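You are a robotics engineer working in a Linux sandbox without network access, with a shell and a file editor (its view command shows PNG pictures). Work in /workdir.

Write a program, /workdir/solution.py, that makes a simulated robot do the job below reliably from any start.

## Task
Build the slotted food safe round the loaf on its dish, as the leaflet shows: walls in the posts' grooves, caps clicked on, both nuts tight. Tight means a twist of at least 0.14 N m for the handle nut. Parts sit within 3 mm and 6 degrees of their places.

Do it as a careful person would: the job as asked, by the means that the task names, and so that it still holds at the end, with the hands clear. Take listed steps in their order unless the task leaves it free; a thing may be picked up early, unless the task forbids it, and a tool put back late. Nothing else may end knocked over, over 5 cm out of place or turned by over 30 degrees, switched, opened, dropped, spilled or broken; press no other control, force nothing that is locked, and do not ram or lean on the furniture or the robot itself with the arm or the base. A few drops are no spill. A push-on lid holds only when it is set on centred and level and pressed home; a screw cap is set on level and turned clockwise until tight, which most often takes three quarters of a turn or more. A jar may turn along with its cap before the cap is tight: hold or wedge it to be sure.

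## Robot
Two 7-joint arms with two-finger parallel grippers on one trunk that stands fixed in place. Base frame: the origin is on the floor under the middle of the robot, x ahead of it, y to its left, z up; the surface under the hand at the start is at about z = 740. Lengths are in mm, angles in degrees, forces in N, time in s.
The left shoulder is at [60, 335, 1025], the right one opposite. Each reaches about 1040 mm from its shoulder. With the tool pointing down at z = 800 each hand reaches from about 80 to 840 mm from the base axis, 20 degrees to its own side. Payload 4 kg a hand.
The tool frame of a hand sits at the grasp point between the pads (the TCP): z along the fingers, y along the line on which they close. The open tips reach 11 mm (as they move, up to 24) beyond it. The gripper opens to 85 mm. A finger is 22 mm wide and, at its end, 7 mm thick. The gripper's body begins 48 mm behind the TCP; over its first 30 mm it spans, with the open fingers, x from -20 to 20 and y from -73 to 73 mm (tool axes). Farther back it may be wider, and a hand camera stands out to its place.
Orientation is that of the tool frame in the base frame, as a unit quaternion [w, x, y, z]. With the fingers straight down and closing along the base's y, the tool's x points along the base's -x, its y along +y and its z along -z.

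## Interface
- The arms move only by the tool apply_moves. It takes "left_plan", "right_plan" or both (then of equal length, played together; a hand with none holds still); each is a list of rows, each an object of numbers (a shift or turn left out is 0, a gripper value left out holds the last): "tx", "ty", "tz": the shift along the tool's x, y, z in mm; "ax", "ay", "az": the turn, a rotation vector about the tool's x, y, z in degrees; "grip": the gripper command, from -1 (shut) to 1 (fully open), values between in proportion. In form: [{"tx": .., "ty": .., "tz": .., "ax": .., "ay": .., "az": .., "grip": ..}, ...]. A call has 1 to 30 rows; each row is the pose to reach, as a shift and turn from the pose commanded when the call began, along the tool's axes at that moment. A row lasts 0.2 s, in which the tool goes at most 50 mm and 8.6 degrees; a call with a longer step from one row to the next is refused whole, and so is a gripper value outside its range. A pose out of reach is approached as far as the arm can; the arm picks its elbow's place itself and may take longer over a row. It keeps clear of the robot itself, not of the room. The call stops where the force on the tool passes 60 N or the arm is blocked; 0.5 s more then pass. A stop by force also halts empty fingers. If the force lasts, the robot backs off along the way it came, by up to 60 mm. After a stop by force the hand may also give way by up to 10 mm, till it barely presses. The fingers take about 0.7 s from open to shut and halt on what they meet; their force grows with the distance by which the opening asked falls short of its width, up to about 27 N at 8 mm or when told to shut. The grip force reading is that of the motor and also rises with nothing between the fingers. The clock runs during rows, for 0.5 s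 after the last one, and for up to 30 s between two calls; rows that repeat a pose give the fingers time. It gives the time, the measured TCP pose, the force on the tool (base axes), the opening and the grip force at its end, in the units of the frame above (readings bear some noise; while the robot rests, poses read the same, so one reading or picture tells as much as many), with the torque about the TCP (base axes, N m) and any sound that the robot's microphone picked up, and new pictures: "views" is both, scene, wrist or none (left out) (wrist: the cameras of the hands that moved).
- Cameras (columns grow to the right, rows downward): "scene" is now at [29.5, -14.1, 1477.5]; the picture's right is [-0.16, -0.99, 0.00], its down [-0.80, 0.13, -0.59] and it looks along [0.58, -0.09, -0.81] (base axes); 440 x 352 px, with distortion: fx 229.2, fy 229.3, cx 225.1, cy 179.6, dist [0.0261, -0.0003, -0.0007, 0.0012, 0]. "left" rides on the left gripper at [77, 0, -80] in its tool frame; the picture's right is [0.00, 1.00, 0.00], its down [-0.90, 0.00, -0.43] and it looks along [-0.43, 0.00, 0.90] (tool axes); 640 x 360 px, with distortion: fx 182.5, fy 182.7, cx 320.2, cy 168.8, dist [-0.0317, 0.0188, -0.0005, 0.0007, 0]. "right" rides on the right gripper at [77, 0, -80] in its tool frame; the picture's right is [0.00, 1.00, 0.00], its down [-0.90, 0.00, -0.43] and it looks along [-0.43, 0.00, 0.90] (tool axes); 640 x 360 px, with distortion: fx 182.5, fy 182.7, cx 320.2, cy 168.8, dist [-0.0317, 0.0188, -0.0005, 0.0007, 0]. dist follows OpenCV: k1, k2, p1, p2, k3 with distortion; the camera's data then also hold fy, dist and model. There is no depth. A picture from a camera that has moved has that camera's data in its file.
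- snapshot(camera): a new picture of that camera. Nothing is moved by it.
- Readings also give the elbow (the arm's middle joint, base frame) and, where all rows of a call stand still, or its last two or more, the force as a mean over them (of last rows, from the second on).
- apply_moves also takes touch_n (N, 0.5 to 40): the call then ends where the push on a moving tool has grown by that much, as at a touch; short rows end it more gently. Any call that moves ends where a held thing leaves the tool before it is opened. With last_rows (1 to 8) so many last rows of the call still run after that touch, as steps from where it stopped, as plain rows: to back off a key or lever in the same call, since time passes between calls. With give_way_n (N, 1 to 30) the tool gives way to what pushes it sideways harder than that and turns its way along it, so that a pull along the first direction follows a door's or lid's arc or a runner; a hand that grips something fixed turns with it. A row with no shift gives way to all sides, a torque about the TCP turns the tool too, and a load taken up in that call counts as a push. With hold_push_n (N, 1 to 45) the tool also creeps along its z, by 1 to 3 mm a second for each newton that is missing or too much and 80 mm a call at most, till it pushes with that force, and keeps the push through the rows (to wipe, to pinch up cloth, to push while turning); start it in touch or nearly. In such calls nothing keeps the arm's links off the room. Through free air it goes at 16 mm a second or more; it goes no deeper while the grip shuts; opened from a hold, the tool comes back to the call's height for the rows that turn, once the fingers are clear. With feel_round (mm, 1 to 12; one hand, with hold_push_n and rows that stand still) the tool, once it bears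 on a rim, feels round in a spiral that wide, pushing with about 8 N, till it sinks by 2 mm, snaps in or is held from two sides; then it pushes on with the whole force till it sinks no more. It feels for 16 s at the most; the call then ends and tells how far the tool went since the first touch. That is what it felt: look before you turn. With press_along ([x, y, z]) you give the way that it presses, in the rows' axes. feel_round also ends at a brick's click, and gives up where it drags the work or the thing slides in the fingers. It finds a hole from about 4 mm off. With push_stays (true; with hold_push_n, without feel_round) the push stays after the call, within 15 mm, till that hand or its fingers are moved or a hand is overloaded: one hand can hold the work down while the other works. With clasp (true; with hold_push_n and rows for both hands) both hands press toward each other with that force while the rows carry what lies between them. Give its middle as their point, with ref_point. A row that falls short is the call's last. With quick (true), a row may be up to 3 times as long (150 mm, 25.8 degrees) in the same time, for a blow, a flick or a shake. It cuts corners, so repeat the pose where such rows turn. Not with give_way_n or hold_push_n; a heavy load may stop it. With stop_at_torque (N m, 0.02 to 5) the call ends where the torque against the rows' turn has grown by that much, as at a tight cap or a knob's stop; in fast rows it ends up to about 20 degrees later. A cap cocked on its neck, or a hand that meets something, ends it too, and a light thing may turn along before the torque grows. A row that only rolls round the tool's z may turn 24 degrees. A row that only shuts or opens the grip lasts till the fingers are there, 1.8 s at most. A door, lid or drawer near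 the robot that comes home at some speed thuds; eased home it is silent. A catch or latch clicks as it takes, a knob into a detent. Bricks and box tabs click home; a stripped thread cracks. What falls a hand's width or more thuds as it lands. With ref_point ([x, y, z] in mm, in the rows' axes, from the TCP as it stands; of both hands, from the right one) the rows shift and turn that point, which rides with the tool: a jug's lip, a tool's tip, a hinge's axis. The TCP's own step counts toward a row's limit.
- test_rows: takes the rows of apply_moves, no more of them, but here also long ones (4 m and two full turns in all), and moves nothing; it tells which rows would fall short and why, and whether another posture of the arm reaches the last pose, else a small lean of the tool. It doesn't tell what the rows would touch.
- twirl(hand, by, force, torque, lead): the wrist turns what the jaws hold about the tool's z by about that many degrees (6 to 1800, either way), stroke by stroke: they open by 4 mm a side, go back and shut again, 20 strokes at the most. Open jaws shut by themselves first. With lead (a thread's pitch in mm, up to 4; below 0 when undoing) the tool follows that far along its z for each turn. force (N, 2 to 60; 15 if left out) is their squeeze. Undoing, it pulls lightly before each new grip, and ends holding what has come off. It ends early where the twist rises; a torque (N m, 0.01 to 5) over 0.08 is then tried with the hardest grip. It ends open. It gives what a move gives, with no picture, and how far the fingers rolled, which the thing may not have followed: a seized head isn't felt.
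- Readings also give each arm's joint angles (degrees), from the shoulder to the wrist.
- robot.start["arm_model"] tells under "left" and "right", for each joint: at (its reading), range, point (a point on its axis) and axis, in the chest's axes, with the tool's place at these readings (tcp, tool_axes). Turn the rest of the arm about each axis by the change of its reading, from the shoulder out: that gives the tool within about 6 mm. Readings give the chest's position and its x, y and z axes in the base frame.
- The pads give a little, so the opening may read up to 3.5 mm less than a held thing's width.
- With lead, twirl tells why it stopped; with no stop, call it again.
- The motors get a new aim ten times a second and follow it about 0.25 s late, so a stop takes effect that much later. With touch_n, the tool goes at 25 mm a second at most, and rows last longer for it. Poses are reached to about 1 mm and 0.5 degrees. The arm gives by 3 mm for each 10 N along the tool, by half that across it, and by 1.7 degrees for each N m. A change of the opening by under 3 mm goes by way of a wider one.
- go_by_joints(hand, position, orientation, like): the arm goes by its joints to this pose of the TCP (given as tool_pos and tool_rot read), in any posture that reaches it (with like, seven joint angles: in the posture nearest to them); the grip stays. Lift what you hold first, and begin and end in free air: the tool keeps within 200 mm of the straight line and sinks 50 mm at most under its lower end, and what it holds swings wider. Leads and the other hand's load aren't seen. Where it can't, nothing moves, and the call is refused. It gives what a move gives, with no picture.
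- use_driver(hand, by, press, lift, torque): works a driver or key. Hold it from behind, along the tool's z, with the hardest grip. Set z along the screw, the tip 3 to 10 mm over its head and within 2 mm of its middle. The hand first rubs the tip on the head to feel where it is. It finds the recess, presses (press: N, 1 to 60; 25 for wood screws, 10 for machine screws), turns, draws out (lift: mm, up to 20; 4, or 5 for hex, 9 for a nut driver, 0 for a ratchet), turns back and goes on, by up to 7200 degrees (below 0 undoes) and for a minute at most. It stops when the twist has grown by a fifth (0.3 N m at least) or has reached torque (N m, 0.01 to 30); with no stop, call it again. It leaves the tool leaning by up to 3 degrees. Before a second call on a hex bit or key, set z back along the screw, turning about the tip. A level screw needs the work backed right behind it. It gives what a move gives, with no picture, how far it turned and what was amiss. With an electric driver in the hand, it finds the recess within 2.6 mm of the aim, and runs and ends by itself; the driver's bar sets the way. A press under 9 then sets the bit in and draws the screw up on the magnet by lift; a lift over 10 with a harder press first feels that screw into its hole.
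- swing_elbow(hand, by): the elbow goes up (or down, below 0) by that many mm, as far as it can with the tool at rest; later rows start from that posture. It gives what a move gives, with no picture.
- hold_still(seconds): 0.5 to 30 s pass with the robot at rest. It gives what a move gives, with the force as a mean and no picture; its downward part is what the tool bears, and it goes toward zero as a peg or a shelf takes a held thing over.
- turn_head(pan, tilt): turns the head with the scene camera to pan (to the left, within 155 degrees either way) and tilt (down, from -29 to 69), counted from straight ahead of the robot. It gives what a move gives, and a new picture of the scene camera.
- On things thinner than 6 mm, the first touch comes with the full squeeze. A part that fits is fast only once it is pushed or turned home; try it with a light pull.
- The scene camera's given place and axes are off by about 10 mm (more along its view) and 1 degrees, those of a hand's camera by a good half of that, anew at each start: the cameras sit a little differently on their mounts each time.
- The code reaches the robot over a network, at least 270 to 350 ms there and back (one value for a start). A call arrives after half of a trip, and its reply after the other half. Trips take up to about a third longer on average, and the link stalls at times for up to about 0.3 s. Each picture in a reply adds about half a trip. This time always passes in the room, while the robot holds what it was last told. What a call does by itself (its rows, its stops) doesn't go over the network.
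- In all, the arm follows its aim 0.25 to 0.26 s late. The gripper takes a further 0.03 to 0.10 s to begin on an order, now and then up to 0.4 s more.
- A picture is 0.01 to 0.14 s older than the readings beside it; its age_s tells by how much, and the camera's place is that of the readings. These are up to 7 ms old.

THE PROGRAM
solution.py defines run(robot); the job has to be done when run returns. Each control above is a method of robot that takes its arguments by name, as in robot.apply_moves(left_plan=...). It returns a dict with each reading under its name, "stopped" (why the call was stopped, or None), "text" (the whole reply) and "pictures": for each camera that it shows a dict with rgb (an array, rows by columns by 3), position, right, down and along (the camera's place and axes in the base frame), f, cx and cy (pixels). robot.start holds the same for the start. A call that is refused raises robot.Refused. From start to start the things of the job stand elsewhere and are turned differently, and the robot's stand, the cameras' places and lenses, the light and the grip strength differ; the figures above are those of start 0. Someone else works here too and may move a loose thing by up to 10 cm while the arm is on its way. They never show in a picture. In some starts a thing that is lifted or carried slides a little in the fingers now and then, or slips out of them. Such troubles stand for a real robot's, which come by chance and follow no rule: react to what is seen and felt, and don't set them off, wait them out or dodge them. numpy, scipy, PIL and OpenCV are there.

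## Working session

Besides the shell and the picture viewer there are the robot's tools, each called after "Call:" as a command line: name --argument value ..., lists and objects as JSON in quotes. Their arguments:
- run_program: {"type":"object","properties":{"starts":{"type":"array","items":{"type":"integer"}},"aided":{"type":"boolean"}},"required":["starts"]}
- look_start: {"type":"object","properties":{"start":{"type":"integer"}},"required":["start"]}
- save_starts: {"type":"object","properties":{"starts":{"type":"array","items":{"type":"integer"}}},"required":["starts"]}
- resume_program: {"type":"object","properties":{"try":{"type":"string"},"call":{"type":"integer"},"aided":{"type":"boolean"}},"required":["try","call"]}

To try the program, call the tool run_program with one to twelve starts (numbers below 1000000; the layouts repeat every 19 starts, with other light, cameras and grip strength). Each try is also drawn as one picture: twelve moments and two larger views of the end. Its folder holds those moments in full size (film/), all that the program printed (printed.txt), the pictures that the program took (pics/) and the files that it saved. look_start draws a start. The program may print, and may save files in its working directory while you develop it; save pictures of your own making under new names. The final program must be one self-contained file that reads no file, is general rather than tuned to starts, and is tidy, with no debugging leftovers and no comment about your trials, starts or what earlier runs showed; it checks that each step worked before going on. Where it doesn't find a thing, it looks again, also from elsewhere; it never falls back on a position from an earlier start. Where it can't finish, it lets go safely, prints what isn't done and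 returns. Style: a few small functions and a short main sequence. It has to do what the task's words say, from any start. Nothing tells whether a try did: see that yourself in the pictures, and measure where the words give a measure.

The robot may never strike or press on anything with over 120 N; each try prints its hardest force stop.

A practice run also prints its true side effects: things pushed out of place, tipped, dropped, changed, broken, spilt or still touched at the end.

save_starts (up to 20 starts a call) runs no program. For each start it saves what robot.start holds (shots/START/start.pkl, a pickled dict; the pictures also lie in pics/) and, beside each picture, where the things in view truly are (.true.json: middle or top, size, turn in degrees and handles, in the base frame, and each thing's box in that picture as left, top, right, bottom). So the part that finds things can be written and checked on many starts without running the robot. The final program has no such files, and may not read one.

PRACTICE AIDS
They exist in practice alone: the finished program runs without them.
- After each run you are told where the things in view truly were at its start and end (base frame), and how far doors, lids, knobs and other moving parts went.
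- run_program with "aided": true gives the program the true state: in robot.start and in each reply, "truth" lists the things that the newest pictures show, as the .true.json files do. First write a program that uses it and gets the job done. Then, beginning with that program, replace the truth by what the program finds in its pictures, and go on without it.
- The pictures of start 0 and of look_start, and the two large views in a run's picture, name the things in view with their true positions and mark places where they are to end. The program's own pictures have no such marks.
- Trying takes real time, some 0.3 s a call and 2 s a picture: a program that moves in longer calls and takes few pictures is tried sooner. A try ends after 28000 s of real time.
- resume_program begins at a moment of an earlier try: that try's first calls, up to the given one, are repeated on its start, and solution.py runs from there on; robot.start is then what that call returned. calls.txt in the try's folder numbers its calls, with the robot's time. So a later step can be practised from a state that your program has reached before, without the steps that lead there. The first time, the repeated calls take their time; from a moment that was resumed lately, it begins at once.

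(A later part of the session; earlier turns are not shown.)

```bash
cd /workdir && cat dev/x16.py && cat dev/harness.py && for s in 154 156 169; do echo "#### $s"; grep -E '^!!|DROP|DISCOVER|TAKE|== DONE|SHOVE|HAND' runs/043_start$s/log.txt | cut -c1-220 | sed 's/  */ /g'; done
```

```text
LIMIT[:] = 99, 4000
spy_on('shove', lambda c, m: log('TAKE shove', m.part.kind.name, m.arm.side, float(m.cost), (m.goal - m.start)[:2, 3], 'from', (m.start @ m.grip.tool)[:3, 3]))
_put, DROPS, RNG = put, {}, [None]
def put(cell, move):
    arm, part, kind, rng = move.arm, move.part, move.part.kind, RNG[0]
    key = kind.name, len(cell.fitted(kind))
    if key in DROPS or kind is POST and key[1] != 2:
        return _put(cell, move)
    DROPS[key] = 1
    place = inv(cell.base) @ move.goal
    route = arm.route(raised(move.goal @ inv(arm.in_hand), max(ENTRY[kind], ROD_TOP - place[2, 3]) + 17), None, 8)
    away = [i for i, T in enumerate(route[:-3]) if gap(T, route[0]) > 40 and gap(T, cell.base) > (100 if rng.random() < .8 else 40)] or [len(route) // 2]
    k = int(rng.choice(away))
    arm.follow(route[:max(k - 2, 1)])
    arm.held = None
    last = route[max(k - 2, 1):k + 3]
    arm.rows(list(inv(arm.aim) @ np.array(last)), ([max(move.grip.width - 21, 0)] * 2 + [min(move.grip.width + 20, 85)] * 3)[:len(last)])
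    cell.lose(part, arm.tool[:3, 3])
    log('!! DROP', kind.name, route[k][:3, 3].round())
    raise Trouble(f'dropped {key}')
_bring = bring
def bring(cell, kind):
    if time.time() - T0 > 2650: raise KeyboardInterrupt
    return _bring(cell, kind)
def experiment(cell):
    RNG[0] = np.random.default_rng(int(cell.robot.start['pictures']['scene']['rgb'].sum()))
    cell.survey()
    for kind in (DISH, LOAF, POST, WALL, ROOF, HANDLE):
        try:
            build(cell, kind); log('== DONE', kind.name)
        except KeyboardInterrupt:
            print('time is up at', kind.name); return
        except Exception as e:
            print('FAILED', kind.name, repr(e)); log('!! FAILED', kind.name, traceback.format_exc() if not isinstance(e, Trouble) else e)
            FINISHED_AFTER[WALL] = [POST]
            if kind in (POST, ROOF): return

_print = print
def print(*a):
    if not str(a[0]).startswith('Trouble: dropped'): _print(*[str(x)[:70] for x in a])


# ================================================================ development harness
import pickle, base64, time, traceback
np.set_printoptions(precision=2, suppress=True, linewidth=200)
KINDS = {k.name: k for k in [BASE, LEAFLET, PLANK, ROD, *STANDS.values(), *KIT]}
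LOG = []
def log(*a):
    LOG.append(' '.join(f'{x:.2f}' if isinstance(x, float) else str(x) for x in a))
def vec(T): return np.r_[T[:3, 3], turn_of(T)]
class Spy:
    def __init__(s, robot, n=0): s.r, s.n, s.pics, s.cell, s.truth = robot, n, [], None, []
    def __getattr__(s, name):
        f = getattr(s.r, name)
        if not callable(f) or name == 'Refused': return f
        def g(**k):
            r = f(**k); s.n += 1
            if r.get('time_s', 0) - s.r.start['time_s'] > LIMIT[1]: raise RuntimeError('too long')
            if name == 'snapshot':
                log(f'#{s.n} look', k['camera']); s.truth = r.get('truth') or []
                pic = r['pictures'][k['camera']]
                s.pics.append((s.n, k['camera'], {**pic, 'rgb': cv2.imencode('.webp', pic['rgb'], [cv2.IMWRITE_WEBP_QUALITY, 101])[1], 'opening': r.get(k['camera'] + '_opening')}, r.get('truth'), dump(s.cell) if s.cell else None))
                return r
            side = k.get('hand') or ('left' if 'left_plan' in k else 'right')
            o = {a: b for a, b in k.items() if not a.endswith('_plan') and a not in ('quick', 'hand', 'position', 'orientation', 'like')}
            rows = k.get(side + '_plan')
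            if side + '_tool_pos' in r:
                log(f'#{s.n} t{r["time_s"]:.0f}', name[:5], side[0], len(rows) if rows else '', o or '', np.array(r[side + '_tool_pos']), 'F', np.array(r[side + '_force']),
                    'M', np.array(r[side + '_wrist_torque']), 'op', r[side + '_opening'], r[side + '_grasp_force'], (r['stopped'] or '').replace('the force on the tool changed by as much as was asked; the commanded pose now lies on the row\'s line, as far along as the tool got', 'TOUCH'),
                    *[f'{a}={r[a]}' for a in r if a not in STD and not a.startswith(('left', 'right', 'stopped'))])
            if name not in ('apply_moves', 'go_by_joints') or 'feel_round' in k: log('   TEXT', ' | '.join(l for l in r['text'].split('\n') if not l.startswith(('left_', 'right_', 'chest', 'head', 'time_s'))))
            return r
        return g
STD = {'stopped', 'text', 'time_s', 'chest position', 'chest axes', 'head pan, tilt', 'pictures', 'truth'}
_fit = fit
def fit(shots, kind, T, *a, **k):
    F = _fit(shots, kind, T, *a, **k); R = F.at
    if len(shots) < 4 and not QUIET and kind.name not in ('board',): log('   fit', kind.name, 'share', F.share, F.shown, 'shift', (R - T)[:3, 3].round(1), 'turn', turn_of(R @ inv(T)).round(1), 'at', R[:3, 3].round(1), 'yaw', yaw_of(R))
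    return F
QUIET = []
_tumbled = fit_tumbled
def fit_tumbled(shots, kind, T):
    QUIET.append(1); F = _tumbled(shots, kind, T); QUIET.pop()
    log('   tumbled', kind.name, 'share', F.share, F.shown, 'mid', kind.middle(F.at).round(1), 'was', kind.middle(T).round(1), 'tilt', float(tilt_of(F.at)), 'yaw', yaw_of(F.at))
    return F
def plain(cell, v):
    if isinstance(v, Part): return ('part', cell.parts.index(v)) if v in cell.parts else ('newpart', {**v.__dict__, 'kind': v.kind.name})
    if isinstance(v, Camera): return ('camera', dict(v.__dict__))
    if isinstance(v, list) and v and isinstance(v[0], tuple): return ('lost', [(k.name, p) for k, p in v])
    return ('v', v)
def dump(cell):
    return pickle.dumps(dict(parts=[{**p.__dict__, 'kind': p.kind.name} for p in cell.parts], n=cell.robot.n,
        cell={a: plain(cell, b) for a, b in cell.__dict__.items() if a not in ('robot', 'state', 'arms', 'parts')},
        arms=[{a: plain(cell, b) for a, b in arm.__dict__.items() if a != 'cell'} for arm in cell.arms]))
def restore(robot, blob):
    d = pickle.loads(blob); cell = Cell.__new__(Cell); cell.robot, cell.state = robot, robot.start
    mk = lambda p: Part(**{**p, 'kind': KINDS[p['kind']]})
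    cell.parts = [mk(p) for p in d['parts']]
    def un(t):
        if t[0] == 'part': return cell.parts[t[1]]
        if t[0] == 'newpart': return mk(t[1])
        if t[0] == 'camera':
            c = Camera(); c.__dict__.update(t[1]); return c
        if t[0] == 'lost': return [(KINDS[k], p) for k, p in t[1]]
        return t[1]
    cell.__dict__.update({a: un(b) for a, b in d['cell'].items()})
    cell.arms = []
    for a in d['arms']:
        arm = Arm.__new__(Arm); arm.cell = cell; arm.__dict__.update({x: un(y) for x, y in a.items()}); cell.arms.append(arm)
        arm.__dict__.setdefault('clicked', False)
        if 'aim' not in a and robot.start: arm.aim = arm.tool
    robot.n = d['n']
    return cell
CKS = {}
def ck(cell, tag):
    CKS[cell.robot.n] = (tag, dump(cell)); log('== CK', cell.robot.n, tag, f'wall {time.time() - T0:.0f} cpu {time.process_time():.0f}')
NAMES={'wall':'slotted wall','post':'corner post','roof':'slotted roof','dish':'cake dish','loaf':'carrot cake loaf','handle':'bow handle','cap':'rod cap','nut':'handle nut','base':'food safe base'}
def versus(truth, kind, T):
    mid = carry(T, UP * {'base': 55, 'roof': 11}.get(kind.name, kind.size[2] / 2))
    c = sorted([t for t in truth or [] if t['name'] == NAMES[kind.name] and norm(mid - t['centre']) < 25], key=lambda t: norm(mid - t['centre']))
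    return np.r_[mid - c[0]['centre'], wrap(yaw_of(T) - c[0]['yaw'], kind.period) if kind.period else 0, tilt_of(T), c[0]['tilt']].round(1) if c else None
def vs(cell, *parts):
    if cell.robot.truth: log('   VS', *[f'{p.kind.name} {versus(cell.robot.truth, p.kind, p.at)}' for p in parts], 'base', versus(cell.robot.truth, BASE, cell.base))
def spy_on(name, before=None, after=None):
    f = globals()[name]
    def g(*a, **k):
        if before: before(*a)
        try: r = f(*a, **k)
        except Trouble as e:
            if not getattr(e, 'told', 0): log('!! TROUBLE in', name, e); e.told = 1
            raise
        if after: after(r, *a)
        return r
    globals()[name] = g
def anchor(cell):
    for arm in cell.arms:
        if not arm.parked and ANCHOR:
            arm.by_joints(arm.tool, arm.read('joint angles').tolist())
ANCHOR = False
spy_on('sight', lambda c, m: log('SIGHT', m.part.kind.name, m.arm and m.arm.side, float(m.cost), m.part.at[:3, 3].round(1)), lambda r, c, m: vs(c, m.part))
spy_on('take', lambda c, m: log('TAKE', m.part.kind.name, m.arm.side, float(m.cost), 'grip', float(m.grip.cost), m.start[:3, 3].round(1), 'tilt', float(tilt_of(m.start)), 'lean', 180 - tilt_of(m.start @ m.grip.tool), '->', '' if m.final else 'PASS' if m.onward else 'STOP', vec(inv(c.base) @ m.goal).round(0), 'lean', 180 - tilt_of(m.goal @ m.grip.tool)))
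spy_on('aim', None, lambda r, c, arm, *a: (vs(c, Part(arm.held.kind, Shot0[0].tool @ arm.in_hand)), log('   off', (arm.tool - r)[:2, 3])))
spy_on('seat', None, lambda r, arm, goal, entry: log('HEIGHT', float(r), 'off', (arm.tool - goal)[:2, 3]))
spy_on('click', None, lambda r, arm: log('CLICK', r))
spy_on('put', None, lambda r, c, m: vs(c, m.part))
spy_on('set_down', lambda m, at: log('SET_DOWN', at[:3, 3].round(1)))
spy_on('bring', None, lambda r, c, k: (anchor(c), ck(c, k.name)))
for _n in ('centre', 'square', 'tighten'): spy_on(_n, lambda c, p, _n=_n: log(_n.upper(), vec(inv(c.base) @ p.at).round(0)), lambda r, c, p, _n=_n: (vs(c, p), anchor(c), ck(c, _n)))
FINISH = {LOAF: centre, POST: square, NUT: tighten}
spy_on('hand_over', lambda m: log('HAND_OVER', vec(m.goal).round()))
_discover = Cell.discover
def discover(c, kind, shots, *a):
    QUIET.append(1); t = time.process_time(); r = _discover(c, kind, shots, *a); QUIET.pop(); p = c.parts[-1]
    log('DISCOVER', kind.name, len(shots), f'cpu {time.process_time() - t:.0f}', *((kind.middle(p.at).round(1), 'tilt', float(tilt_of(p.at)), 'yaw', yaw_of(p.at)) if r else ['nothing']))
    if r: vs(c, p)
    return r
Cell.discover = discover
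TROUBLES, LIMIT = [], [4, 2200]
def lg(c):
    log('LET_GO'); TROUBLES.append(1)
    if len(TROUBLES) >= LIMIT[0]: raise RuntimeError('enough troubles')
spy_on('let_go', lg)
_reckon = Arm.reckon
def reckon(self, *a):
    was = self.aim @ pose(a[0][-1, :3], a[0][-1, 3:])
    short = _reckon(self, *a); i = max(i for i in range(len(LOG) - 3, len(LOG)) if i >= 0 and LOG[i][0] == '#')
    LOG[i] += f' e {(self.tool - (was if a[1] else self.aim))[:3, 3].round(1)} {norm(turn_of(inv(self.aim) @ self.tool)):.1f}'
    j = self.read('joint angles')
    if short or abs(j[2]) > 75 or abs(j[4]) > 95 or j[5] < 0: LOG[i] += f' JOINTS {j.round()} model {np.round(self.wrist(self.tool))} short {short}'
    return short
Arm.reckon = reckon
Shot0 = [None]
_look = Arm.look
def look(self):
    Shot0[0] = _look(self); return Shot0[0]
Arm.look = look
_run, _Cell = run, Cell
def experiment(cell):
    global Cell
    Cell = lambda robot: cell
    _run(cell.robot)
def run(robot):
    global T0
    T0 = time.time(); spy = Spy(robot)
    cell = restore(spy, base64.b64decode(CK)) if CK else Cell(spy)
    spy.cell = cell
    try: experiment(cell)
    except Exception as e:
        log(traceback.format_exc()); print('EXC', repr(e))
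    finally:
        ck(cell, 'end')
        open('log.txt', 'w').write('\n'.join(LOG) + '\n'); pickle.dump(CKS, open('ck.pkl', 'wb')); pickle.dump(spy.pics, open('pics.pkl', 'wb'))
#### 154
TAKE dish left 0.46 grip 0.00 [ 407.3 -233. 747.9] tilt 2.26 lean 2.26 -> [ 0. 0. 12. 0. 0. -0.] lean 0.00
!! DROP dish [ 478. -121. 928.]
!! TROUBLE in bring dropped ('dish', 0)
DISCOVER dish 3 cpu 5 [442. -88.7 764.5] tilt 6.58 yaw 72.61
TAKE dish left 2.83 grip 0.20 [443. -89.6 757.7] tilt 8.10 lean 11.25 -> [ 0. 0. 12. 0. 0. 180.] lean 10.00
!! TROUBLE in take the fingers met something
TAKE dish left 5.85 grip 0.20 [443.1 -89.5 758.3] tilt 8.89 lean 11.84 -> [ 0. 0. 12. 0. 0. 180.] lean 10.00
!! TROUBLE in take the fingers met something
TAKE dish left 8.92 grip 0.20 [443.3 -89.8 758. ] tilt 8.80 lean 11.94 -> [ 0. -0. 12. 0. 0. 180.] lean 10.00
!! TROUBLE in take the fingers met something
TAKE dish left 11.86 grip 0.20 [443.2 -90.2 757.9] tilt 8.55 lean 11.67 -> [ 0. 0. 12. 0. 0. 180.] lean 10.00
!! TROUBLE in take the fingers met something
!! FAILED dish the fingers met something
TAKE loaf right 0.70 grip 0.60 [ 373.7 -434.8 750. ] tilt 0.00 lean 30.00 -> [ 0. 0. 16. 0. 0. 0.] lean 30.00
!! DROP loaf [ 447. -302. 953.]
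!! TROUBLE in bring dropped ('loaf', 0)
DISCOVER loaf 3 cpu 3 [ 457.2 -311.9 772.1] tilt 3.22 yaw 175.72
TAKE loaf right 0.25 grip 0.20 [ 457.6 -312.5 750. ] tilt 0.00 lean 10.00 -> [ 0. 0. 16. 0. 0. 0.] lean 10.00
!! FAILED loaf Traceback (most recent call last):
 build(cell, kind); log('== DONE', kind.name)
TAKE post right 0.18 grip 0.00 [386.7 30.3 750. ] tilt 0.00 lean 0.00 -> [ 75. 75. 12. 0. 0. 180.] lean 0.00
TAKE post right 0.32 grip 0.00 [386.7 -27.9 750. ] tilt 0.00 lean 0.00 -> [-75. -75. 12. 0. 0. -0.] lean 0.00
TAKE post right 0.49 grip 0.20 [ 386.8 -144.4 750. ] tilt 0.00 lean 10.00 -> [-75. 75. 12. -0. -0. -90.] lean 10.00
!! DROP post [ 487. -146. 977.]
!! TROUBLE in bring dropped ('post', 2)
DISCOVER post 3 cpu 7 [ 503.8 -193.8 773.5] tilt 81.44 yaw 168.07
TAKE post right 0.45 grip 0.20 [386.3 -85.7 750. ] tilt 0.00 lean 10.00 -> [-75. 75. 12. -0. -0. -90.] lean 10.00
TAKE post right 4.67 grip 1.20 [ 482.7 -162.7 772.9] tilt 98.29 lean 38.50 -> STOP [161. 83. 0. 0. 0. 151.] lean 60.00
DISCOVER post 3 cpu 7 [492.6 90.1 792.5] tilt 0.00 yaw 58.93
TAKE post left 0.59 grip 0.20 [492.6 90.4 750. ] tilt 0.00 lean 10.00 -> [ 75. -75. 12. 0. 0. 90.] lean 10.00
== DONE post
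TAKE wall left 0.00 grip 0.00 [501.4 270.1 750.1] tilt 2.87 lean 2.87 -> [ -0. 75. 12. 0. 0. 180.] lean 0.00
!! DROP wall [501. 70. 981.]
!! TROUBLE in bring dropped ('wall', 0)
DISCOVER wall 3 cpu 4 nothing
DISCOVER wall 15 cpu 8 [454.9 269. 792. ] tilt 3.79 yaw 90.28
TAKE wall left 0.30 grip 0.00 [411.7 270.1 750.1] tilt 2.78 lean 2.78 -> [75. -0. 12. 0. 0. 90.] lean 0.00
TAKE wall right 0.23 grip 0.20 [366.7 269.4 750.1] tilt 2.85 lean 10.38 -> [ 0. 75. 12. 0. 0. 180.] lean 10.00
!! DROP wall [426. 119. 981.]
!! TROUBLE in bring dropped ('wall', 1)
DISCOVER wall 3 cpu 4 [450.7 114.4 762.1] tilt 77.20 yaw 11.31
!! TROUBLE in sight the wall is not where it was seen
DISCOVER wall 3 cpu 5 [451. 113.4 760. ] tilt 80.79 yaw 11.41
!! TROUBLE in sight the wall is not where it was seen
DISCOVER wall 3 cpu 5 [451.3 113.2 758.3] tilt 80.93 yaw 11.31
!! TROUBLE in sight the wall is not where it was seen
DISCOVER wall 3 cpu 5 nothing
DISCOVER wall 15 cpu 8 nothing
!! TROUBLE in bring no hand gets at the wall
DISCOVER wall 3 cpu 4 nothing
DISCOVER wall 15 cpu 9 nothing
!! TROUBLE in bring no hand gets at the wall
DISCOVER wall 3 cpu 5 nothing
DISCOVER wall 15 cpu 9 [436.8 107. 801.8] tilt 80.98 yaw 19.05
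TAKE wall left 6.04 grip 0.90 [424.2 154.6 796.9] tilt 83.55 lean 48.04 -> PASS [102. 149. 213. 5. -50. 10.] lean 40.00
!! TROUBLE in take the fingers missed the wall
TAKE wall left 5.55 grip 0.90 [423.9 156.4 798.2] tilt 82.07 lean 46.49 -> PASS [102. 138. 213. -4. -50. -9.] lean 40.00
!! TROUBLE in take the fingers missed the wall
TAKE wall left 5.93 grip 0.90 [438.9 74.6 809.7] tilt 98.03 lean 46.79 -> PASS [101. 149. 213. 5. -50. 10.] lean 40.00
!! TROUBLE in take the fingers missed the wall
TAKE wall left 5.68 grip 0.90 [440.5 73. 811.6] tilt 99.14 lean 46.49 -> PASS [102. 138. 213. -4. -50. -9.] lean 40.00
!! TROUBLE in take the fingers missed the wall
!! FAILED wall the fingers missed the wall
TAKE roof right 0.05 grip 0.00 [ 597.3 -415.5 750. ] tilt 0.00 lean 0.00 -> [ 0. 0. 97. 0. 0. 180.] lean 0.00
!! DROP roof [ 582. -207. 928.]
!! TROUBLE in bring dropped ('roof', 0)
DISCOVER roof 3 cpu 8 [ 584.2 -235.7 788.4] tilt 12.86 yaw 148.06
TAKE roof right 0.06 grip 0.00 [ 584.3 -233. 777.4] tilt 12.75 lean 12.75 -> [ 0. -0. 97. 0. 0. 0.] lean 0.00
!! TROUBLE in take the fingers met something
TAKE roof right 1.01 grip 0.20 [ 584.8 -233.4 777.4] tilt 12.70 lean 10.99 -> [ 0. 0. 97. 0. 0. 180.] lean 10.00
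!! TROUBLE in take the fingers met something
TAKE roof right 3.05 grip 0.00 [ 584.9 -233.1 777.2] tilt 12.67 lean 12.67 -> [-0. 0. 97. 0. 0. 0.] lean 0.00
!! TROUBLE in take the fingers met something
TAKE roof right 4.05 grip 0.20 [ 586.1 -233.2 777.5] tilt 12.75 lean 11.06 -> [ 0. 0. 97. 0. 0. 180.] lean 10.00
!! TROUBLE in take the fingers met something
!! FAILED roof the fingers met something
#### 156
TAKE dish left 0.50 grip 0.00 [ 288.1 -183. 750. ] tilt 0.00 lean 0.00 -> [ 0. 0. 12. 0. 0. 180.] lean 0.00
!! DROP dish [ 384. -137. 928.]
!! TROUBLE in bring dropped ('dish', 0)
DISCOVER dish 3 cpu 4 [ 329.6 -135.9 758. ] tilt 0.00 yaw 29.48
TAKE dish left 0.49 grip 0.00 [ 329.9 -137.1 750. ] tilt 0.00 lean 0.00 -> [ 0. 0. 12. 0. 0. 180.] lean 0.00
== DONE dish
TAKE loaf left 1.45 grip 0.20 [ 266.2 -334.4 750. ] tilt 0.00 lean 10.00 -> [-0. 0. 16. 0. 0. -0.] lean 10.00
!! DROP loaf [ 397. -136. 936.]
!! TROUBLE in bring dropped ('loaf', 0)
DISCOVER loaf 3 cpu 3 [ 370.7 -148.7 775.3] tilt 10.12 yaw 58.00
TAKE loaf left 0.52 grip 0.00 [ 372.7 -146.6 757.9] tilt 8.42 lean 8.42 -> [ 0. 0. 16. 0. 0. 0.] lean 0.00
== DONE loaf
TAKE post left 0.18 grip 0.00 [287.5 -93.6 750. ] tilt 0.00 lean 0.00 -> [-75. 75. 12. -0. -0. -90.] lean 0.00
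TAKE post left 0.36 grip 0.00 [287.4 -36. 750. ] tilt 0.00 lean 0.00 -> [ 75. -75. 12. 0. 0. 90.] lean 0.00
TAKE post left 0.42 grip 0.20 [287.3 80.4 750. ] tilt 0.00 lean 10.00 -> [ 75. 75. 12. 0. 0. 180.] lean 10.00
!! DROP post [383. 59. 976.]
!! TROUBLE in bring dropped ('post', 2)
DISCOVER post 3 cpu 7 [320.5 107.7 760.6] tilt 89.71 yaw 34.90
TAKE post left 0.44 grip 0.20 [287.4 22.1 750. ] tilt 0.00 lean 10.00 -> [-75. -75. 12. 0. 0. -0.] lean 10.00
TAKE post right 5.04 grip 1.20 [339.7 69.9 760. ] tilt 90.00 lean 30.00 -> STOP [-180. 183. 0. -0. -0. -150.] lean 60.00
DISCOVER post 3 cpu 6 [ 292.7 -198.5 792.5] tilt 0.00 yaw -60.72
TAKE post left 0.23 grip 0.00 [ 292.8 -198.6 750. ] tilt 0.00 lean 0.00 -> [ 75. 75. 12. 0. 0. 180.] lean 0.00
== DONE post
TAKE wall left 0.42 grip 0.00 [402.3 320.8 750.1] tilt 2.74 lean 2.74 -> [-75. 0. 12. 0. 0. 90.] lean 0.00
!! DROP wall [442. 105. 981.]
!! TROUBLE in bring dropped ('wall', 0)
DISCOVER wall 3 cpu 4 [407.9 128. 762. ] tilt 85.32 yaw 157.53
TAKE wall right 0.21 grip 0.20 [269.7 320. 750. ] tilt 0.00 lean 10.00 -> [ -0. -75. 12. 0. 0. 180.] lean 10.00
TAKE wall right 0.40 grip 0.20 [314.5 320.2 750. ] tilt 0.00 lean 10.00 -> [75. 0. 12. 0. 0. 90.] lean 10.00
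!! DROP wall [390. 193. 981.]
!! TROUBLE in bring dropped ('wall', 1)
DISCOVER wall 3 cpu 4 [362. 166.6 757. ] tilt 83.74 yaw 46.25
TAKE wall left 0.52 grip 0.40 [357.4 321.2 750.1] tilt 2.66 lean 20.16 -> [75. 0. 12. 0. 0. 90.] lean 20.00
!! TROUBLE in put the wall does not go in
TAKE wall right 0.70 grip 0.40 [357.2 313.5 750.2] tilt 4.67 lean 20.49 -> [75. 0. 12. 0. 0. 90.] lean 20.00
TAKE wall right 7.85 grip 3.50 [392.9 140.8 760.7] tilt 95.42 lean 10.47 -> PASS [-12. 42. 210. 28. 41. 87.] lean 45.00
HAND_OVER [ 435. -29. 960. 12. -68. -166.]
!! DROP wall [ 474. -94. 1020.]
!! TROUBLE in bring dropped ('wall', 2)
DISCOVER wall 3 cpu 6 [677.9 54.1 746.7] tilt 30.16 yaw 84.23
!! TROUBLE in sight the wall is not where it was seen
DISCOVER wall 3 cpu 4 [ 406.4 -119.2 793.2] tilt 13.59 yaw 3.03
TAKE wall right 7.14 grip 3.50 [387.9 91.8 762.1] tilt 95.74 lean 9.94 -> PASS [-12. 42. 210. 28. 41. 87.] lean 45.00
!! TROUBLE in take the fingers missed the wall
TAKE wall right 7.24 grip 3.50 [391.9 93.5 751.5] tilt 90.00 lean 10.00 -> PASS [-13. 47. 210. 39. 34. 96.] lean 45.00
HAND_OVER [ 430. -30. 960. -6. -65. -158.]
!! TROUBLE in sight the wall is not where it was seen
DISCOVER wall 3 cpu 6 nothing
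DISCOVER wall 15 cpu 12 [ 435.3 -163.7 764.4] tilt 81.73 yaw -162.61
TAKE wall left 7.59 grip 3.50 [ 423.5 -124.4 758.1] tilt 82.25 lean 17.35 -> PASS [ 47. 50. 210. -31. -38. 77.] lean 45.00
!! TROUBLE in take the fingers missed the wall
TAKE wall left 8.36 grip 3.50 [ 423.8 -125.9 762.7] tilt 93.23 lean 9.02 -> PASS [ 47. 44. 210. -40. -29. 87.] lean 45.00
HAND_OVER [435. 29. 960. -12. -68. 166.]
!! DROP wall [ 475. -94. 1020.]
!! TROUBLE in bring dropped ('wall', 3)
DISCOVER wall 3 cpu 4 [ 206.6 -210.3 740.6] tilt 48.13 yaw 81.86
!! TROUBLE in sight the wall is not where it was seen
DISCOVER wall 3 cpu 4 [ 487.7 -153.9 776.5] tilt 87.46 yaw 1.30
!! TROUBLE in bring no hand gets at the wall
!! TROUBLE in bring no hand gets at the wall
!! TROUBLE in bring no hand gets at the wall
!! TROUBLE in bring no hand gets at the wall
!! FAILED wall no hand gets at the wall
TAKE roof right 0.51 grip 0.20 [ 488.3 -255.6 750. ] tilt 0.00 lean 10.00 -> [ 0. 0. 97. 0. 0. 180.] lean 10.00
!! DROP roof [ 483. -139. 927.]
!! TROUBLE in bring dropped ('roof', 0)
DISCOVER roof 3 cpu 3 nothing
DISCOVER roof 15 cpu 10 [ 492.9 -205.3 761. ] tilt 0.00 yaw 88.02
TAKE roof right 2.20 grip 0.00 [ 493. -205.7 750. ] tilt 0.00 lean 0.00 -> [ -0. 0. 97. 0. 0. 180.] lean 0.00
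== DONE roof
#### 169
TAKE dish left 0.47 grip 0.00 [ 328.7 -188.8 750. ] tilt 0.00 lean 0.00 -> [ 0. 0. 12. 0. 0. -0.] lean 0.00
!! DROP dish [ 420. -120. 928.]
!! TROUBLE in bring dropped ('dish', 0)
DISCOVER dish 3 cpu 4 [392.8 -96.7 764.9] tilt 9.37 yaw 96.51
TAKE shove dish left 23.58 [ 6.95 39.39] from [ 377.95 -179.34 777.28]
DISCOVER dish 3 cpu 4 [399. -68.2 765. ] tilt 9.69 yaw 90.43
TAKE dish left 1.88 grip 0.00 [400.7 -68.1 757.4] tilt 10.16 lean 10.16 -> [ 0. 0. 12. 0. 0. 0.] lean 0.00
== DONE dish
TAKE loaf right 2.12 grip 0.40 [ 370.9 -417.5 750. ] tilt 0.00 lean 20.00 -> [ 0. 0. 16. 0. 0. 0.] lean 20.00
!! DROP loaf [ 390. -370. 934.]
!! TROUBLE in bring dropped ('loaf', 0)
DISCOVER loaf 3 cpu 3 [ 396.1 -373.5 773.8] tilt 4.14 yaw 108.42
TAKE loaf right 1.55 grip 0.40 [ 396.1 -373.4 750. ] tilt 0.00 lean 20.00 -> [ 0. -0. 16. 0. 0. -0.] lean 20.00
== DONE loaf
TAKE post right 0.18 grip 0.00 [336.8 79.8 750. ] tilt 0.00 lean 0.00 -> [-75. -75. 12. 0. 0. -0.] lean 0.00
TAKE post right 0.27 grip 0.00 [336.8 21.9 750. ] tilt 0.00 lean 0.00 -> [ 75. 75. 12. 0. 0. 180.] lean 0.00
TAKE post right 0.42 grip 0.20 [336.2 -94.1 750. ] tilt 0.00 lean 10.00 -> [ 75. -75. 12. 0. 0. 90.] lean 10.00
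!! DROP post [434. -93. 976.]
!! TROUBLE in bring dropped ('post', 2)
DISCOVER post 3 cpu 7 [376.8 -93.4 776. ] tilt 66.76 yaw 87.03
TAKE post right 0.53 grip 0.00 [336.5 -36.1 750. ] tilt 0.00 lean 0.00 -> [ 75. -75. 12. 0. 0. 90.] lean 0.00
TAKE post left 4.67 grip 1.20 [416.1 -94.9 759.3] tilt 68.01 lean 8.01 -> STOP [-241. 38. 0. -0. -0. -120.] lean 60.00
DISCOVER post 3 cpu 7 [562.8 221.6 792.5] tilt 0.00 yaw 150.32
TAKE post left 0.26 grip 0.00 [562.8 221.4 750. ] tilt 0.00 lean 0.00 -> [-75. 75. 12. -0. -0. -90.] lean 0.00
== DONE post
TAKE wall left 0.06 grip 0.00 [450.4 320. 750.2] tilt 5.20 lean 5.20 -> [-75. 0. 12. -0. -0. -90.] lean 0.00
!! DROP wall [518. 70. 982.]
!! TROUBLE in bring dropped ('wall', 0)
DISCOVER wall 3 cpu 5 [504.2 97.1 760.7] tilt 81.17 yaw 164.31
TAKE wall left 0.16 grip 0.00 [406. 320. 750.1] tilt 4.88 lean 4.88 -> [-75. 0. 12. -0. -0. -90.] lean 0.00
!! TROUBLE in put the wall does not go in
TAKE wall left 0.05 grip 0.00 [405.8 320.6 753.4] tilt 5.43 lean 5.43 -> [ -0. -75. 12. 0. 0. 180.] lean 0.00
!! TROUBLE in put the wall does not go in
TAKE wall left 0.03 grip 0.00 [405.9 320.5 757.4] tilt 5.36 lean 5.36 -> [ -0. -75. 12. 0. 0. 180.] lean 0.00
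!! TROUBLE in put the wall does not go in
TAKE wall left 0.03 grip 0.00 [405.7 321.3 757.4] tilt 5.47 lean 5.47 -> [ -0. -75. 12. 0. 0. 180.] lean 0.00
!! TROUBLE in put the wall does not go in
!! FAILED wall the wall does not go in
TAKE roof right 0.17 grip 0.00 [ 536.9 -255.2 750. ] tilt 0.00 lean 0.00 -> [ 0. 0. 97. 0. 0. -0.] lean 0.00
!! DROP roof [ 529. -142. 928.]
!! TROUBLE in bring dropped ('roof', 0)
DISCOVER roof 3 cpu 4 [ 541.7 -192. 767.8] tilt 3.96 yaw 174.50
TAKE roof right 0.15 grip 0.00 [ 541.8 -191.2 756.7] tilt 3.90 lean 3.90 -> [ 0. 0. 97. 0. 0. 180.] lean 0.00
!! TROUBLE in take the fingers met something
TAKE roof left 1.16 grip 0.20 [ 541.7 -190.9 756.8] tilt 3.89 lean 10.28 -> [ 0. 0. 97. 0. 0. 180.] lean 10.00
!! TROUBLE in take the fingers met something
TAKE roof right 3.14 grip 0.00 [ 542.3 -192.2 756.6] tilt 3.78 lean 3.78 -> [-0. 0. 97. 0. 0. -0.] lean 0.00
!! TROUBLE in take the fingers met something
TAKE roof left 4.17 grip 0.20 [ 542.9 -191.3 756.5] tilt 3.81 lean 10.38 -> [ 0. -0. 97. 0. 0. 180.] lean 10.00
!! TROUBLE in take the fingers met something
!! FAILED roof the fingers met something
```

```bash
cd /workdir && grep -n -E 'TAKE roof|DISCOVER roof|VS roof|fit roof|TROUBLE in take' runs/043_start169/log.txt | cut -c1-220 | sed 's/  */ /g' | tail -50; awk '/TAKE roof right 0.15/,/TROUBLE/' runs/043_start169/log.txt | cut -c1-250 | sed 's/  */ /g' | head -20
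```

```text
786: fit roof share 1.00 620 shift [-0. 0.3 -0.7] turn [-0.4 -0.2 -0. ] at [ 536.9 -255.2 750.1] yaw 92.97
787: VS roof [-0.1 -0.2 0. -0. 0. 0. ] base [-0.4 -0.1 0. -0.2 0. 0. ]
788:TAKE roof right 0.17 grip 0.00 [ 536.9 -255.2 750. ] tilt 0.00 lean 0.00 -> [ 0. 0. 97. 0. 0. -0.] lean 0.00
813:DISCOVER roof 3 cpu 4 [ 541.7 -192. 767.8] tilt 3.96 yaw 174.50
814: VS roof [ -0.3 0. 0.8 -89.5 4. 4. ] base None
820: fit roof share 1.00 603 shift [ 0.1 -0. -0.3] turn [-0.1 -0. -0.1] at [ 541.8 -191.2 756.6] yaw 174.43
821: VS roof [ -0.2 0. 0.7 -89.6 3.9 4. ] base [-0. -0.5 0. -0.3 0. 0. ]
822:TAKE roof right 0.15 grip 0.00 [ 541.8 -191.2 756.7] tilt 3.90 lean 3.90 -> [ 0. 0. 97. 0. 0. 180.] lean 0.00
825:!! TROUBLE in take the fingers met something
843: fit roof share 1.00 609 shift [-0. 0.3 -0.3] turn [-0. 0.1 0.2] at [ 541.7 -190.9 756.3] yaw 174.59
844: VS roof [ -0.2 0.3 0.8 -89.4 3.9 4. ] base None
845:TAKE roof left 1.16 grip 0.20 [ 541.7 -190.9 756.8] tilt 3.89 lean 10.28 -> [ 0. 0. 97. 0. 0. 180.] lean 10.00
848:!! TROUBLE in take the fingers met something
866: fit roof share 1.00 626 shift [ 0.5 -1.3 -0.3] turn [-0.1 0. -0.2] at [ 542.3 -192.2 756.5] yaw 174.44
867: VS roof [ 0.3 0. 0.6 -89.6 3.8 4. ] base None
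868:TAKE roof right 3.14 grip 0.00 [ 542.3 -192.2 756.6] tilt 3.78 lean 3.78 -> [-0. 0. 97. 0. 0. -0.] lean 0.00
872:!! TROUBLE in take the fingers met something
890: fit roof share 1.00 616 shift [ 0.6 1. -0.6] turn [ 0. -0.1 0.2] at [ 542.9 -191.3 756. ] yaw 174.61
891: VS roof [ -0.1 0. 0.5 -89.4 3.8 4. ] base None
892:TAKE roof left 4.17 grip 0.20 [ 542.9 -191.3 756.5] tilt 3.81 lean 10.38 -> [ 0. -0. 97. 0. 0. 180.] lean 10.00
896:!! TROUBLE in take the fingers met something
TAKE roof right 0.15 grip 0.00 [ 541.8 -191.2 756.7] tilt 3.90 lean 3.90 -> [ 0. 0. 97. 0. 0. 180.] lean 0.00
#509 t1246 apply r 5 [ 541.2 -195.8 832.4] F [-0.4 0.1 0.1] M [ 0.04 -0.01 -0.02] op 26.80 0.10 e [-0.3 0.3 0.3] 0.2
#510 t1248 apply r 11 {'touch_n': 6} [ 541.6 -193.8 797.2] F [-0.4 -0.5 2. ] M [ 0. 0.02 -0.02] op 26.80 0.50 stopped in row 10 (right hand): TOUCH e [-0.2 -0. -0. ] 0.2
!! TROUBLE in take the fingers met something
```

```bash
cd /workdir && awk '/TAKE wall left 0.16/,/TROUBLE/' runs/043_start169/log.txt | cut -c1-230 | sed 's/  */ /g' | head -50; cat dev/b_shapes.py
```

```text
TAKE wall left 0.16 grip 0.00 [406. 320. 750.1] tilt 4.88 lean 4.88 -> [-75. 0. 12. -0. -0. -90.] lean 0.00
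#273 t650 apply l 6 [417. 319.3 878.3] F [-0.5 0. 0.7] M [ 0. 0.01 -0.03] op 15.70 0.10 e [-0.3 -0.8 -0.5] 0.2
#274 t653 apply l 11 {'touch_n': 6} [413.2 320. 833. ] F [-0.2 -0.4 0.1] M [0.01 0.01 0. ] op 15.70 0.00 e [-0.3 -0.1 -1. ] 0.2
#275 t654 apply l 1 [413.2 320. 833.2] F [-0.7 0.5 0.7] M [ 0. 0. -0.01] op 2.70 38.70 e [-0.3 -0.1 -0.8] 0.2
#276 t656 apply l 3 [413.5 319.7 838.1] F [-0.4 0. 0.4] M [-0.04 0.02 0. ] op 2.70 38.70 e [ 0. -0.4 -0.9] 0.2
#277 t657 apply l 3 [413.5 319.4 873.6] F [-0.1 -0.7 -0.5] M [ 0.02 -0.03 -0.03] op 2.70 38.30 e [ 0. -0.7 -0.4] 0.1
#278 t662 apply l 19 [522.4 55.6 961.3] F [ 1.2 0.4 -1.5] M [ 0.02 -0.01 -0.02] op 2.70 38.60 e [0.4 1. 1. ] 0.1
#279 look left
 fit wall share 0.71 115 shift [ 0.8 -0. -1.3] turn [ 0. 0.2 -0. ] at [522.7 55.4 876.7] yaw 179.72
 fit wall share 0.73 115 shift [ 0.7 -0. -1.3] turn [ 0. 0.3 -0. ] at [522.6 55.4 876.7] yaw 179.72
 fit base share 0.85 456 shift [-0.3 0.8 0. ] turn [0. 0. 0.2] at [521. -19.7 750. ] yaw -90.07
#280 t665 apply l 6 {'touch_n': 3} [520.5 56. 937.8] F [ 0.1 0.2 -0.8] M [ 0.01 0. -0.01] op 2.70 37.90 e [ 0.2 0.6 -0.8] 0.4
 VS wall [ 0.9 0.4 5.7 -0.3 0.3 0. ] base None
 off [0.17 0.59]
#281 t671 apply l 28 {'touch_n': 2.5} [520.3 55.1 918. ] F [-0.4 -0.9 -0.2] M [ 0.01 0. -0.04] op 2.70 38.80 e [-0. -0.3 -0.1] 0.2
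#282 t675 apply l 21 {'touch_n': 6} [520.5 55. 855. ] F [-0.1 1.1 0.7] M [0.01 0. 0.01] op 2.70 39.00 stopped in row 15 (left hand): TOUCH e [ 0.2 -0.4 0. ] 0.2
#283 t677 apply l 9 {'touch_n': 12} [520.6 54.5 855. ] F [ 0. -0.7 0. ] M [ 0.04 0.02 -0.05] op 2.70 38.60 stopped in row 6 (left hand): TOUCH e [ 0.3 -0.9 0. ] 0.2
HEIGHT 8.37 off [ 0.27 -0.91]
#284 t679 apply l 3 [520.4 55.7 859.4] F [-0.8 -0.2 -0.2] M [-0.01 -0.02 -0.02] op 2.70 38.70 e [ 0.1 0.3 -0.6] 0.2
#285 t681 apply l 7 [519.9 55. 947.4] F [ 0.7 0.6 -0.3] M [-0.02 0.02 0.02] op 2.70 37.90 e [-0.4 -0.4 -1.2] 0.2
#286 look left
 fit wall share 0.79 113 shift [-0.2 0. -0.5] turn [ 0. 0.5 -0. ] at [520.6 54.8 862. ] yaw 179.81
 fit wall share 0.82 115 shift [ 2.7 -0. -2.3] turn [-0. -1.8 0. ] at [523.5 54.8 860.2] yaw 179.81
 fit base share 0.86 487 shift [0.1 0.1 0. ] turn [ 0. 0. -0.] at [521.1 -19.6 750. ] yaw -90.11
#287 t683 apply l 4 {'touch_n': 3} [519.9 55.9 937.7] F [-0.4 0. -0.1] M [-0.01 0.01 -0.01] op 2.70 38.30 e [-0.1 0.4 -1.5] 0.2
 VS wall [ 0.9 -0.1 5. -0.2 0.5 0. ] base None
 off [-0.1 0.42]
#288 t690 apply l 28 {'touch_n': 2.5} [519.5 55.5 918.2] F [ 0.9 -0.1 -0.3] M [ 0. -0.02 0.03] op 2.70 38.70 e [-0.5 0. -0.5] 0.2
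#289 t694 apply l 21 {'touch_n': 6} [520.2 55.3 855. ] F [-0.7 0.7 -0.3] M [ 0.04 -0.02 0.01] op 2.70 38.60 stopped in row 15 (left hand): TOUCH e [ 0.2 -0.2 -0. ] 0.2
#290 t695 apply l 9 {'touch_n': 12} [520.9 54.5 855. ] F [0.2 0.3 0.4] M [0.02 0.02 0.02] op 2.70 38.50 stopped in row 5 (left hand): TOUCH e [ 0.9 -1. 0. ] 0.2
HEIGHT 7.79 off [ 0.9 -0.98]
#291 t697 apply l 3 [521. 54.9 859.3] F [0.2 0.3 0.8] M [ 0.02 0.04 -0.04] op 2.70 38.30 e [ 1. -0.6 -0.7] 0.2
#292 t699 apply l 7 [520.7 54.6 949.7] F [-0.4 -0.5 0. ] M [ 0.01 -0.01 0.02] op 2.70 38.60 e [ 0.7 -0.9 0.5] 0.2
#293 look left
 fit wall share 0.78 114 shift [-0.1 0. -0.1] turn [ 0. 0.1 -0. ] at [522. 54.5 863.7] yaw 179.79
 fit wall share 0.82 114 shift [ 2.7 -0. -1.9] turn [-0. -1.7 0. ] at [524.8 54.5 861.9] yaw 179.79
 fit base share 0.88 483 shift [-0. -0.1 0. ] turn [ 0. 0. -0.] at [521.1 -19.7 750. ] yaw -90.14
#294 t701 apply l 4 {'touch_n': 3} [519.8 55.9 939. ] F [-0.4 -0.5 -1. ] M [ 0.02 -0.04 -0.01] op 2.70 38.50 e [-0.1 0.5 -0.5] 0.1
 VS wall [ 1.1 -0.4 4.7 -0.2 0.1 1. ] base None
 off [-0.14 0.54]
#295 t708 apply l 28 {'touch_n': 2.5} [520.2 55.3 918.6] F [ 0.7 -0.1 -0.4] M [-0.04 -0.02 0.04] op 2.70 38.90 e [ 0.3 -0.1 -0.4] 0.1
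#296 t712 apply l 21 {'touch_n': 6} [520.2 55.2 854.9] F [ 1.1 -0.5 0.6] M [0. 0.05 0.02] op 2.70 38.70 stopped in row 16 (left hand): TOUCH e [ 0.3 -0.2 -0. ] 0.1
#297 t714 apply l 9 {'touch_n': 12} [520.2 54.9 854.8] F [ 0.5 -0.3 0.7] M [0. 0.03 0. ] op 2.70 38.70 stopped in row 6 (left hand): TOUCH e [ 0.3 -0.5 0. ] 0.1
HEIGHT 7.31 off [ 0.26 -0.46]
#298 t715 apply l 3 [520.4 54.6 859.4] F [-0.1 0.2 -0.8] M [-0.02 -0.01 0.03] op 2.70 38.50 e [ 0.5 -0.8 -0.4] 0.1
#299 t718 apply l 7 [519.5 56.4 949.4] F [-0.3 -0.2 -0.5] M [-0.04 0.01 0.01] op 2.70 38.10 e [-0.4 1. -0.1] 0.1
#300 look left
 fit wall share 0.73 113 shift [ 0. -0. -0.2] turn [ 0. 0.2 -0. ] at [520.7 56.4 863.6] yaw 179.82
 fit wall share 0.75 113 shift [ 0. -0. -0.2] turn [ 0. 0.2 -0. ] at [520.7 56.4 863.5] yaw 179.82
 fit base share 0.90 466 shift [-0.3 -0. 0. ] turn [0. 0. 0.1] at [520.8 -19.7 750. ] yaw -90.03

# ---------------------------------------------------------------- the parts (origin in the middle of the underside)

def ring(radius, z, x=0.0, y=0.0, corners=24):
    a = np.linspace(0, 2 * np.pi, corners, endpoint=False)
    return np.c_[x + radius * np.cos(a), y + radius * np.sin(a), np.full(corners, float(z))]


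def slab(length, width, levels, radius=0.0, x=0.0):
    """Corners of a block with rounded upright edges."""
    a = np.radians(np.linspace(0, 90, 5 if radius else 1))
    arc = np.c_[length / 2 - radius + radius * np.cos(a), width / 2 - radius + radius * np.sin(a)]
    return np.array([(x + sx * u, sy * v, z) for u, v in arc for sx in (1, -1) for sy in (1, -1) for z in levels])


def block(low, high, step):
    """Points on the faces of a box."""
    axes = [np.linspace(a, b, max(2, int(np.ceil((b - a) / step)) + 1)) for a, b in zip(low, high)]
    points = np.stack(np.meshgrid(*axes, indexing='ij'), -1).reshape(-1, 3)
    return points[(np.isclose(points, low) | np.isclose(points, high)).any(1)]


def box(length, width, low, high, x=0.0, y=0.0):
    return np.array([(x - length / 2, y - width / 2, low), (x + length / 2, y + width / 2, high)])


@dataclass(eq=False)
class Kind:
    """A sort of part."""
    name: str
    boxes: list                     # the room that it takes
    colour: str = ''
    period: float = 180             # the turn after which it looks the same
    pieces: list = ()               # convex pieces that make its outline
    holes: list = ()
    sockets: list = ()              # blind holes, which look black
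    patches: list = ()              # level patches that give it away: colour, height, length, width, free rim
    marks: list = ()                # dark places that tell its quarter turns apart
    loose: tuple = ()               # how far a rough find may be off, along and about its axes
    tumbles: tuple = ()             # the tilts at which a small round part may lie
    flip: tuple = ()                # the turn after which it looks the same upside down

    @cached_property
    def size(self):
        return np.ptp(np.vstack(self.boxes), axis=0)

    @cached_property
    def skin(self):
        return np.vstack([block(low, high, 12) for low, high in self.boxes] if self.period else self.pieces)

    @cached_property
    def twins(self):
        """The turns that leave it looking the same."""
        turns = [flat((0, 0, 0), yaw) for yaw in np.arange(0, 360, self.period or 15)]
        return np.array(turns + [pose(UP * self.size[2], self.flip) @ T for T in turns if self.flip])

    def middle(self, T):
        return carry(T, UP * self.size[2] / 2)

    def centred(self, T):
        """The pose at which the part has its middle at T."""
        return T @ pose(-UP * self.size[2] / 2)

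    def resting(self, T, level):
        """The pose, raised or lowered till the part just touches that level."""
        return raised(T, level - carry(T, self.skin)[:, 2].min())


@dataclass(eq=False)
class Part:
    kind: Kind
    at: np.ndarray
    fitted: bool = False
    finished: bool = False

    @property
    def top(self):
        return self.kind.middle(self.at)[2] + np.abs(self.at[2, :3]) @ self.kind.size / 2

    @property
    def fallen(self):
        return tilt_of(self.at) > 15

    def distance(self, points, within=15.0):
        """How far the nearest of the points is from the part, if within so much; below 0 inside it."""
        local = carry(inv(self.at), points)
        corners = np.vstack(self.kind.boxes)
        local = local[(np.abs(local - (corners.min(0) + corners.max(0)) / 2) < self.kind.size / 2 + within).all(1)]
        if not len(local):
            return within
        over = np.array([np.maximum(low - local, local - high) for low, high in self.kind.boxes])
        return (np.linalg.norm(np.maximum(over, 0), axis=-1) + np.minimum(over.max(-1), 0)).min()

    def hides(self, eye, points):
        """Which of the points lie behind the part."""
        eye, points = carry(inv(self.at), eye), carry(inv(self.at), points)
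        t = (np.array(self.kind.boxes)[:, :, None] + np.array([-0.7, 0.7])[:, None, None] - eye) / (points - eye + 1e-9)
        enter, leave = t.min(1).max(-1), t.max(1).min(-1)
        return ((enter < leave) & (leave > 0) & (enter < 0.985)).any(0)


TABLE, BOARD = 740.0, 750.0
PITCH, PLATE, ROD_TOP, ROOF_TOP, STUD, STUD_TOP = 75.0, 12.0, 110.0, 101.0, 62.0, 22.0
CORNERS = [(PITCH, PITCH), (-PITCH, PITCH), (-PITCH, -PITCH), (PITCH, -PITCH)]

PADS = Kind('pads', [], 'dark',
            pieces=[np.r_[slab(22, 6.5, (-26.1, 8.3)), slab(15.8, 6.5, (11.4,))] + (0, y, 0) for y in (-45.95, 45.95)])
ROD = Kind('rod', [box(6, 6, 0, ROD_TOP)])
STANDS = {'wall': Kind('rack', [box(120, 20, 0, 25)]), 'post': Kind('pin', [box(4, 4, 0, 35)])}
PLANK = Kind('board', [box(880, 380, 0, 10)], 'wood', pieces=[slab(880, 380, (0, 10))],
             patches=[('wood', 0, 880, 380, 15)], loose=(15, 15, 0, 0, 0, 2))
BASE = Kind('base', [box(180, 180, 0, PLATE)], 'green', loose=(20, 20, 0, 0, 0, 10), patches=[('green', PLATE, 180, 180, 15)],
            pieces=[slab(179, 179, (10.8,))],
            marks=[p for s in (-1, 1) for u in range(-16, 17, 4) for p in ((61 * s, u, 13), (u, 45 * s, 13))])
LEAFLET = Kind('leaflet', [box(420, 6, 0, 297)], 'white', 360, [block((-210, -1, 0), (210, 1, 297), 30)],
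               patches=[('white', -5, 420, 24, 20)], loose=(15, 10, 0, 1, 0, 2))
DISH = Kind('dish', [box(116, 84, 0, 16)], 'white', patches=[('white', 12, 116, 84, 12)], loose=(8, 8, 3, 1, 1, 6),
            pieces=[np.r_[slab(114, 82, (11,), 9), slab(116, 84, (14, 15), 9.5), slab(113, 81, (16.3,), 8)]])
CRUST = np.r_[slab(95, 51.7, (34.5,), 5.5), slab(88, 44.5, (40,), 5.5)]
LOAF = Kind('loaf', [box(96, 52, 0, 40)], 'brown', patches=[('brown', 30, 96, 52, 20)], loose=(8, 8, 4, 3, 3, 10),
            pieces=[np.r_[slab(95, 51, (1,), 4), CRUST], CRUST])
POST = Kind('post', [box(20, 20, 0, 85)], 'green', 360, [slab(20, 20, (0, 85), 1.5), slab(20, 20, (85,), 1.5)], loose=(6, 6, 1, 0, 0, 20),
            patches=[('green', 40, 18, 18, 15), ('green', 78, 18, 18, 15)], marks=[(8, 0, 85), (0, 8, 85)], flip=(127.28, 127.28, 0))
WALL = Kind('wall', [box(137, 3, 0, 84)], 'white', pieces=[np.r_[slab(137, 3, (3, 81)), slab(131, 3, (0, 84))]],
            patches=[('rim', 83, 134, 4, 6)], loose=(5, 3, 0, 3, 0, 3), flip=(180, 0, 0))
ROOF = Kind('roof', [box(180, 180, 0, 4), box(36, 14, 4, 16)] + [box(6, 6, 4, STUD_TOP, x) for x in (-STUD, STUD)], 'white',
            pieces=[slab(179.8, 179.8, (0, 4), 8)], loose=(6, 6, 1, 0.5, 0.5, 4),
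            holes=[ring(3.85, 4, x, y) for x, y in CORNERS], patches=[('white', 3, 180, 180, 12)],
            marks=[(x, y, 4) for x in (-14, 0, 14) for y in (-64, -47, -30, 30, 47, 64)])
CAP = Kind('cap', [box(17, 17, 0, 16)], 'green', 0, [np.r_[ring(8, 0), ring(8.5, 10.5), ring(8.5, 12.8), ring(4.8, 16)]],
           sockets=[ring(3.7, 0)], patches=[('green', 3, 12, 12, 20)], loose=(6, 6, 8, 0, 0, 0), tumbles=(45, 90, 135, 180))
HANDLE = Kind('handle', [box(50, 20, 0, 6, x) for x in (-48, 48)] + [box(74, 12, 39, 51)] + [box(12, 12, 6, 39, x) for x in (-31, 31)],
              'green', loose=(8, 6, 8, 2, 5, 5), holes=[ring(3.6, 6, x) for x in (-STUD, STUD)],
              pieces=[slab(50, 20, (0, 6), 4, x) for x in (-48, 48)]
              + [np.vstack([carry(pose((x, 0, 45), (0, 90, 0)), ring(5.8, 0)) for x in (-20, 20)])],
              patches=[('green', 0, 140, 16, 14), ('green', 40, 60, 9, 10)])
NUT = Kind('nut', [box(21, 21, 0, 12)], 'yellow', 0, [np.r_[ring(10.4, 0), ring(10.4, 12)]],
           [ring(3, 0), ring(3, 12)], patches=[('yellow', 1, 16, 16, 20)], loose=(6, 6, 8, 0, 0, 0), tumbles=(40, 80), flip=(0, 180, 0))
KIT = {WALL: 4, POST: 4, ROOF: 1, DISH: 1, LOAF: 1, HANDLE: 1, CAP: 4, NUT: 2}

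# how the tall parts look from above when they have fallen over, and the turns by which they fall
LYING = {WALL: (Kind('wall', [box(137, 84, 0, 3)], patches=[('white', 5, 130, 78, 12)]), [(90, 0, 0)]),
         POST: (Kind('post', [box(85, 20, 0, 20)], patches=[('green', 14, 80, 18, 15)]), [(0, 90, 0)]),
         HANDLE: (Kind('handle', [box(146, 51, 0, 20)], patches=[('green', 8, 110, 44, 12)]), [(95, 0, 0), (-95, 0, 0)])}


def tip(opening):
    """How far the fingertips reach beyond the TCP."""
    return float(np.sqrt(61.6 ** 2 - (min(opening, 85) / 2 - 4.8) ** 2) - 37.3)


@cache
def hand(opening):
    """The gripper, its camera and the wrist, in the tool frame."""
    w, e = opening / 2, tip(opening)
    finger = [(15.8, 0, 6.5, e - 3, e), (22, 0, 6.5, e - 38, e - 3), (16, 6.5, 12.5, e - 40, e - 11), (26, 0, 33, e - 62, e - 42)]
    return Kind('hand', [box(length, b - a, low, high, 0, side * (w + (a + b) / 2)) for length, a, b, low, high in finger for side in (-1, 1)]
                + [box(40, 146, -80, -52)])
```

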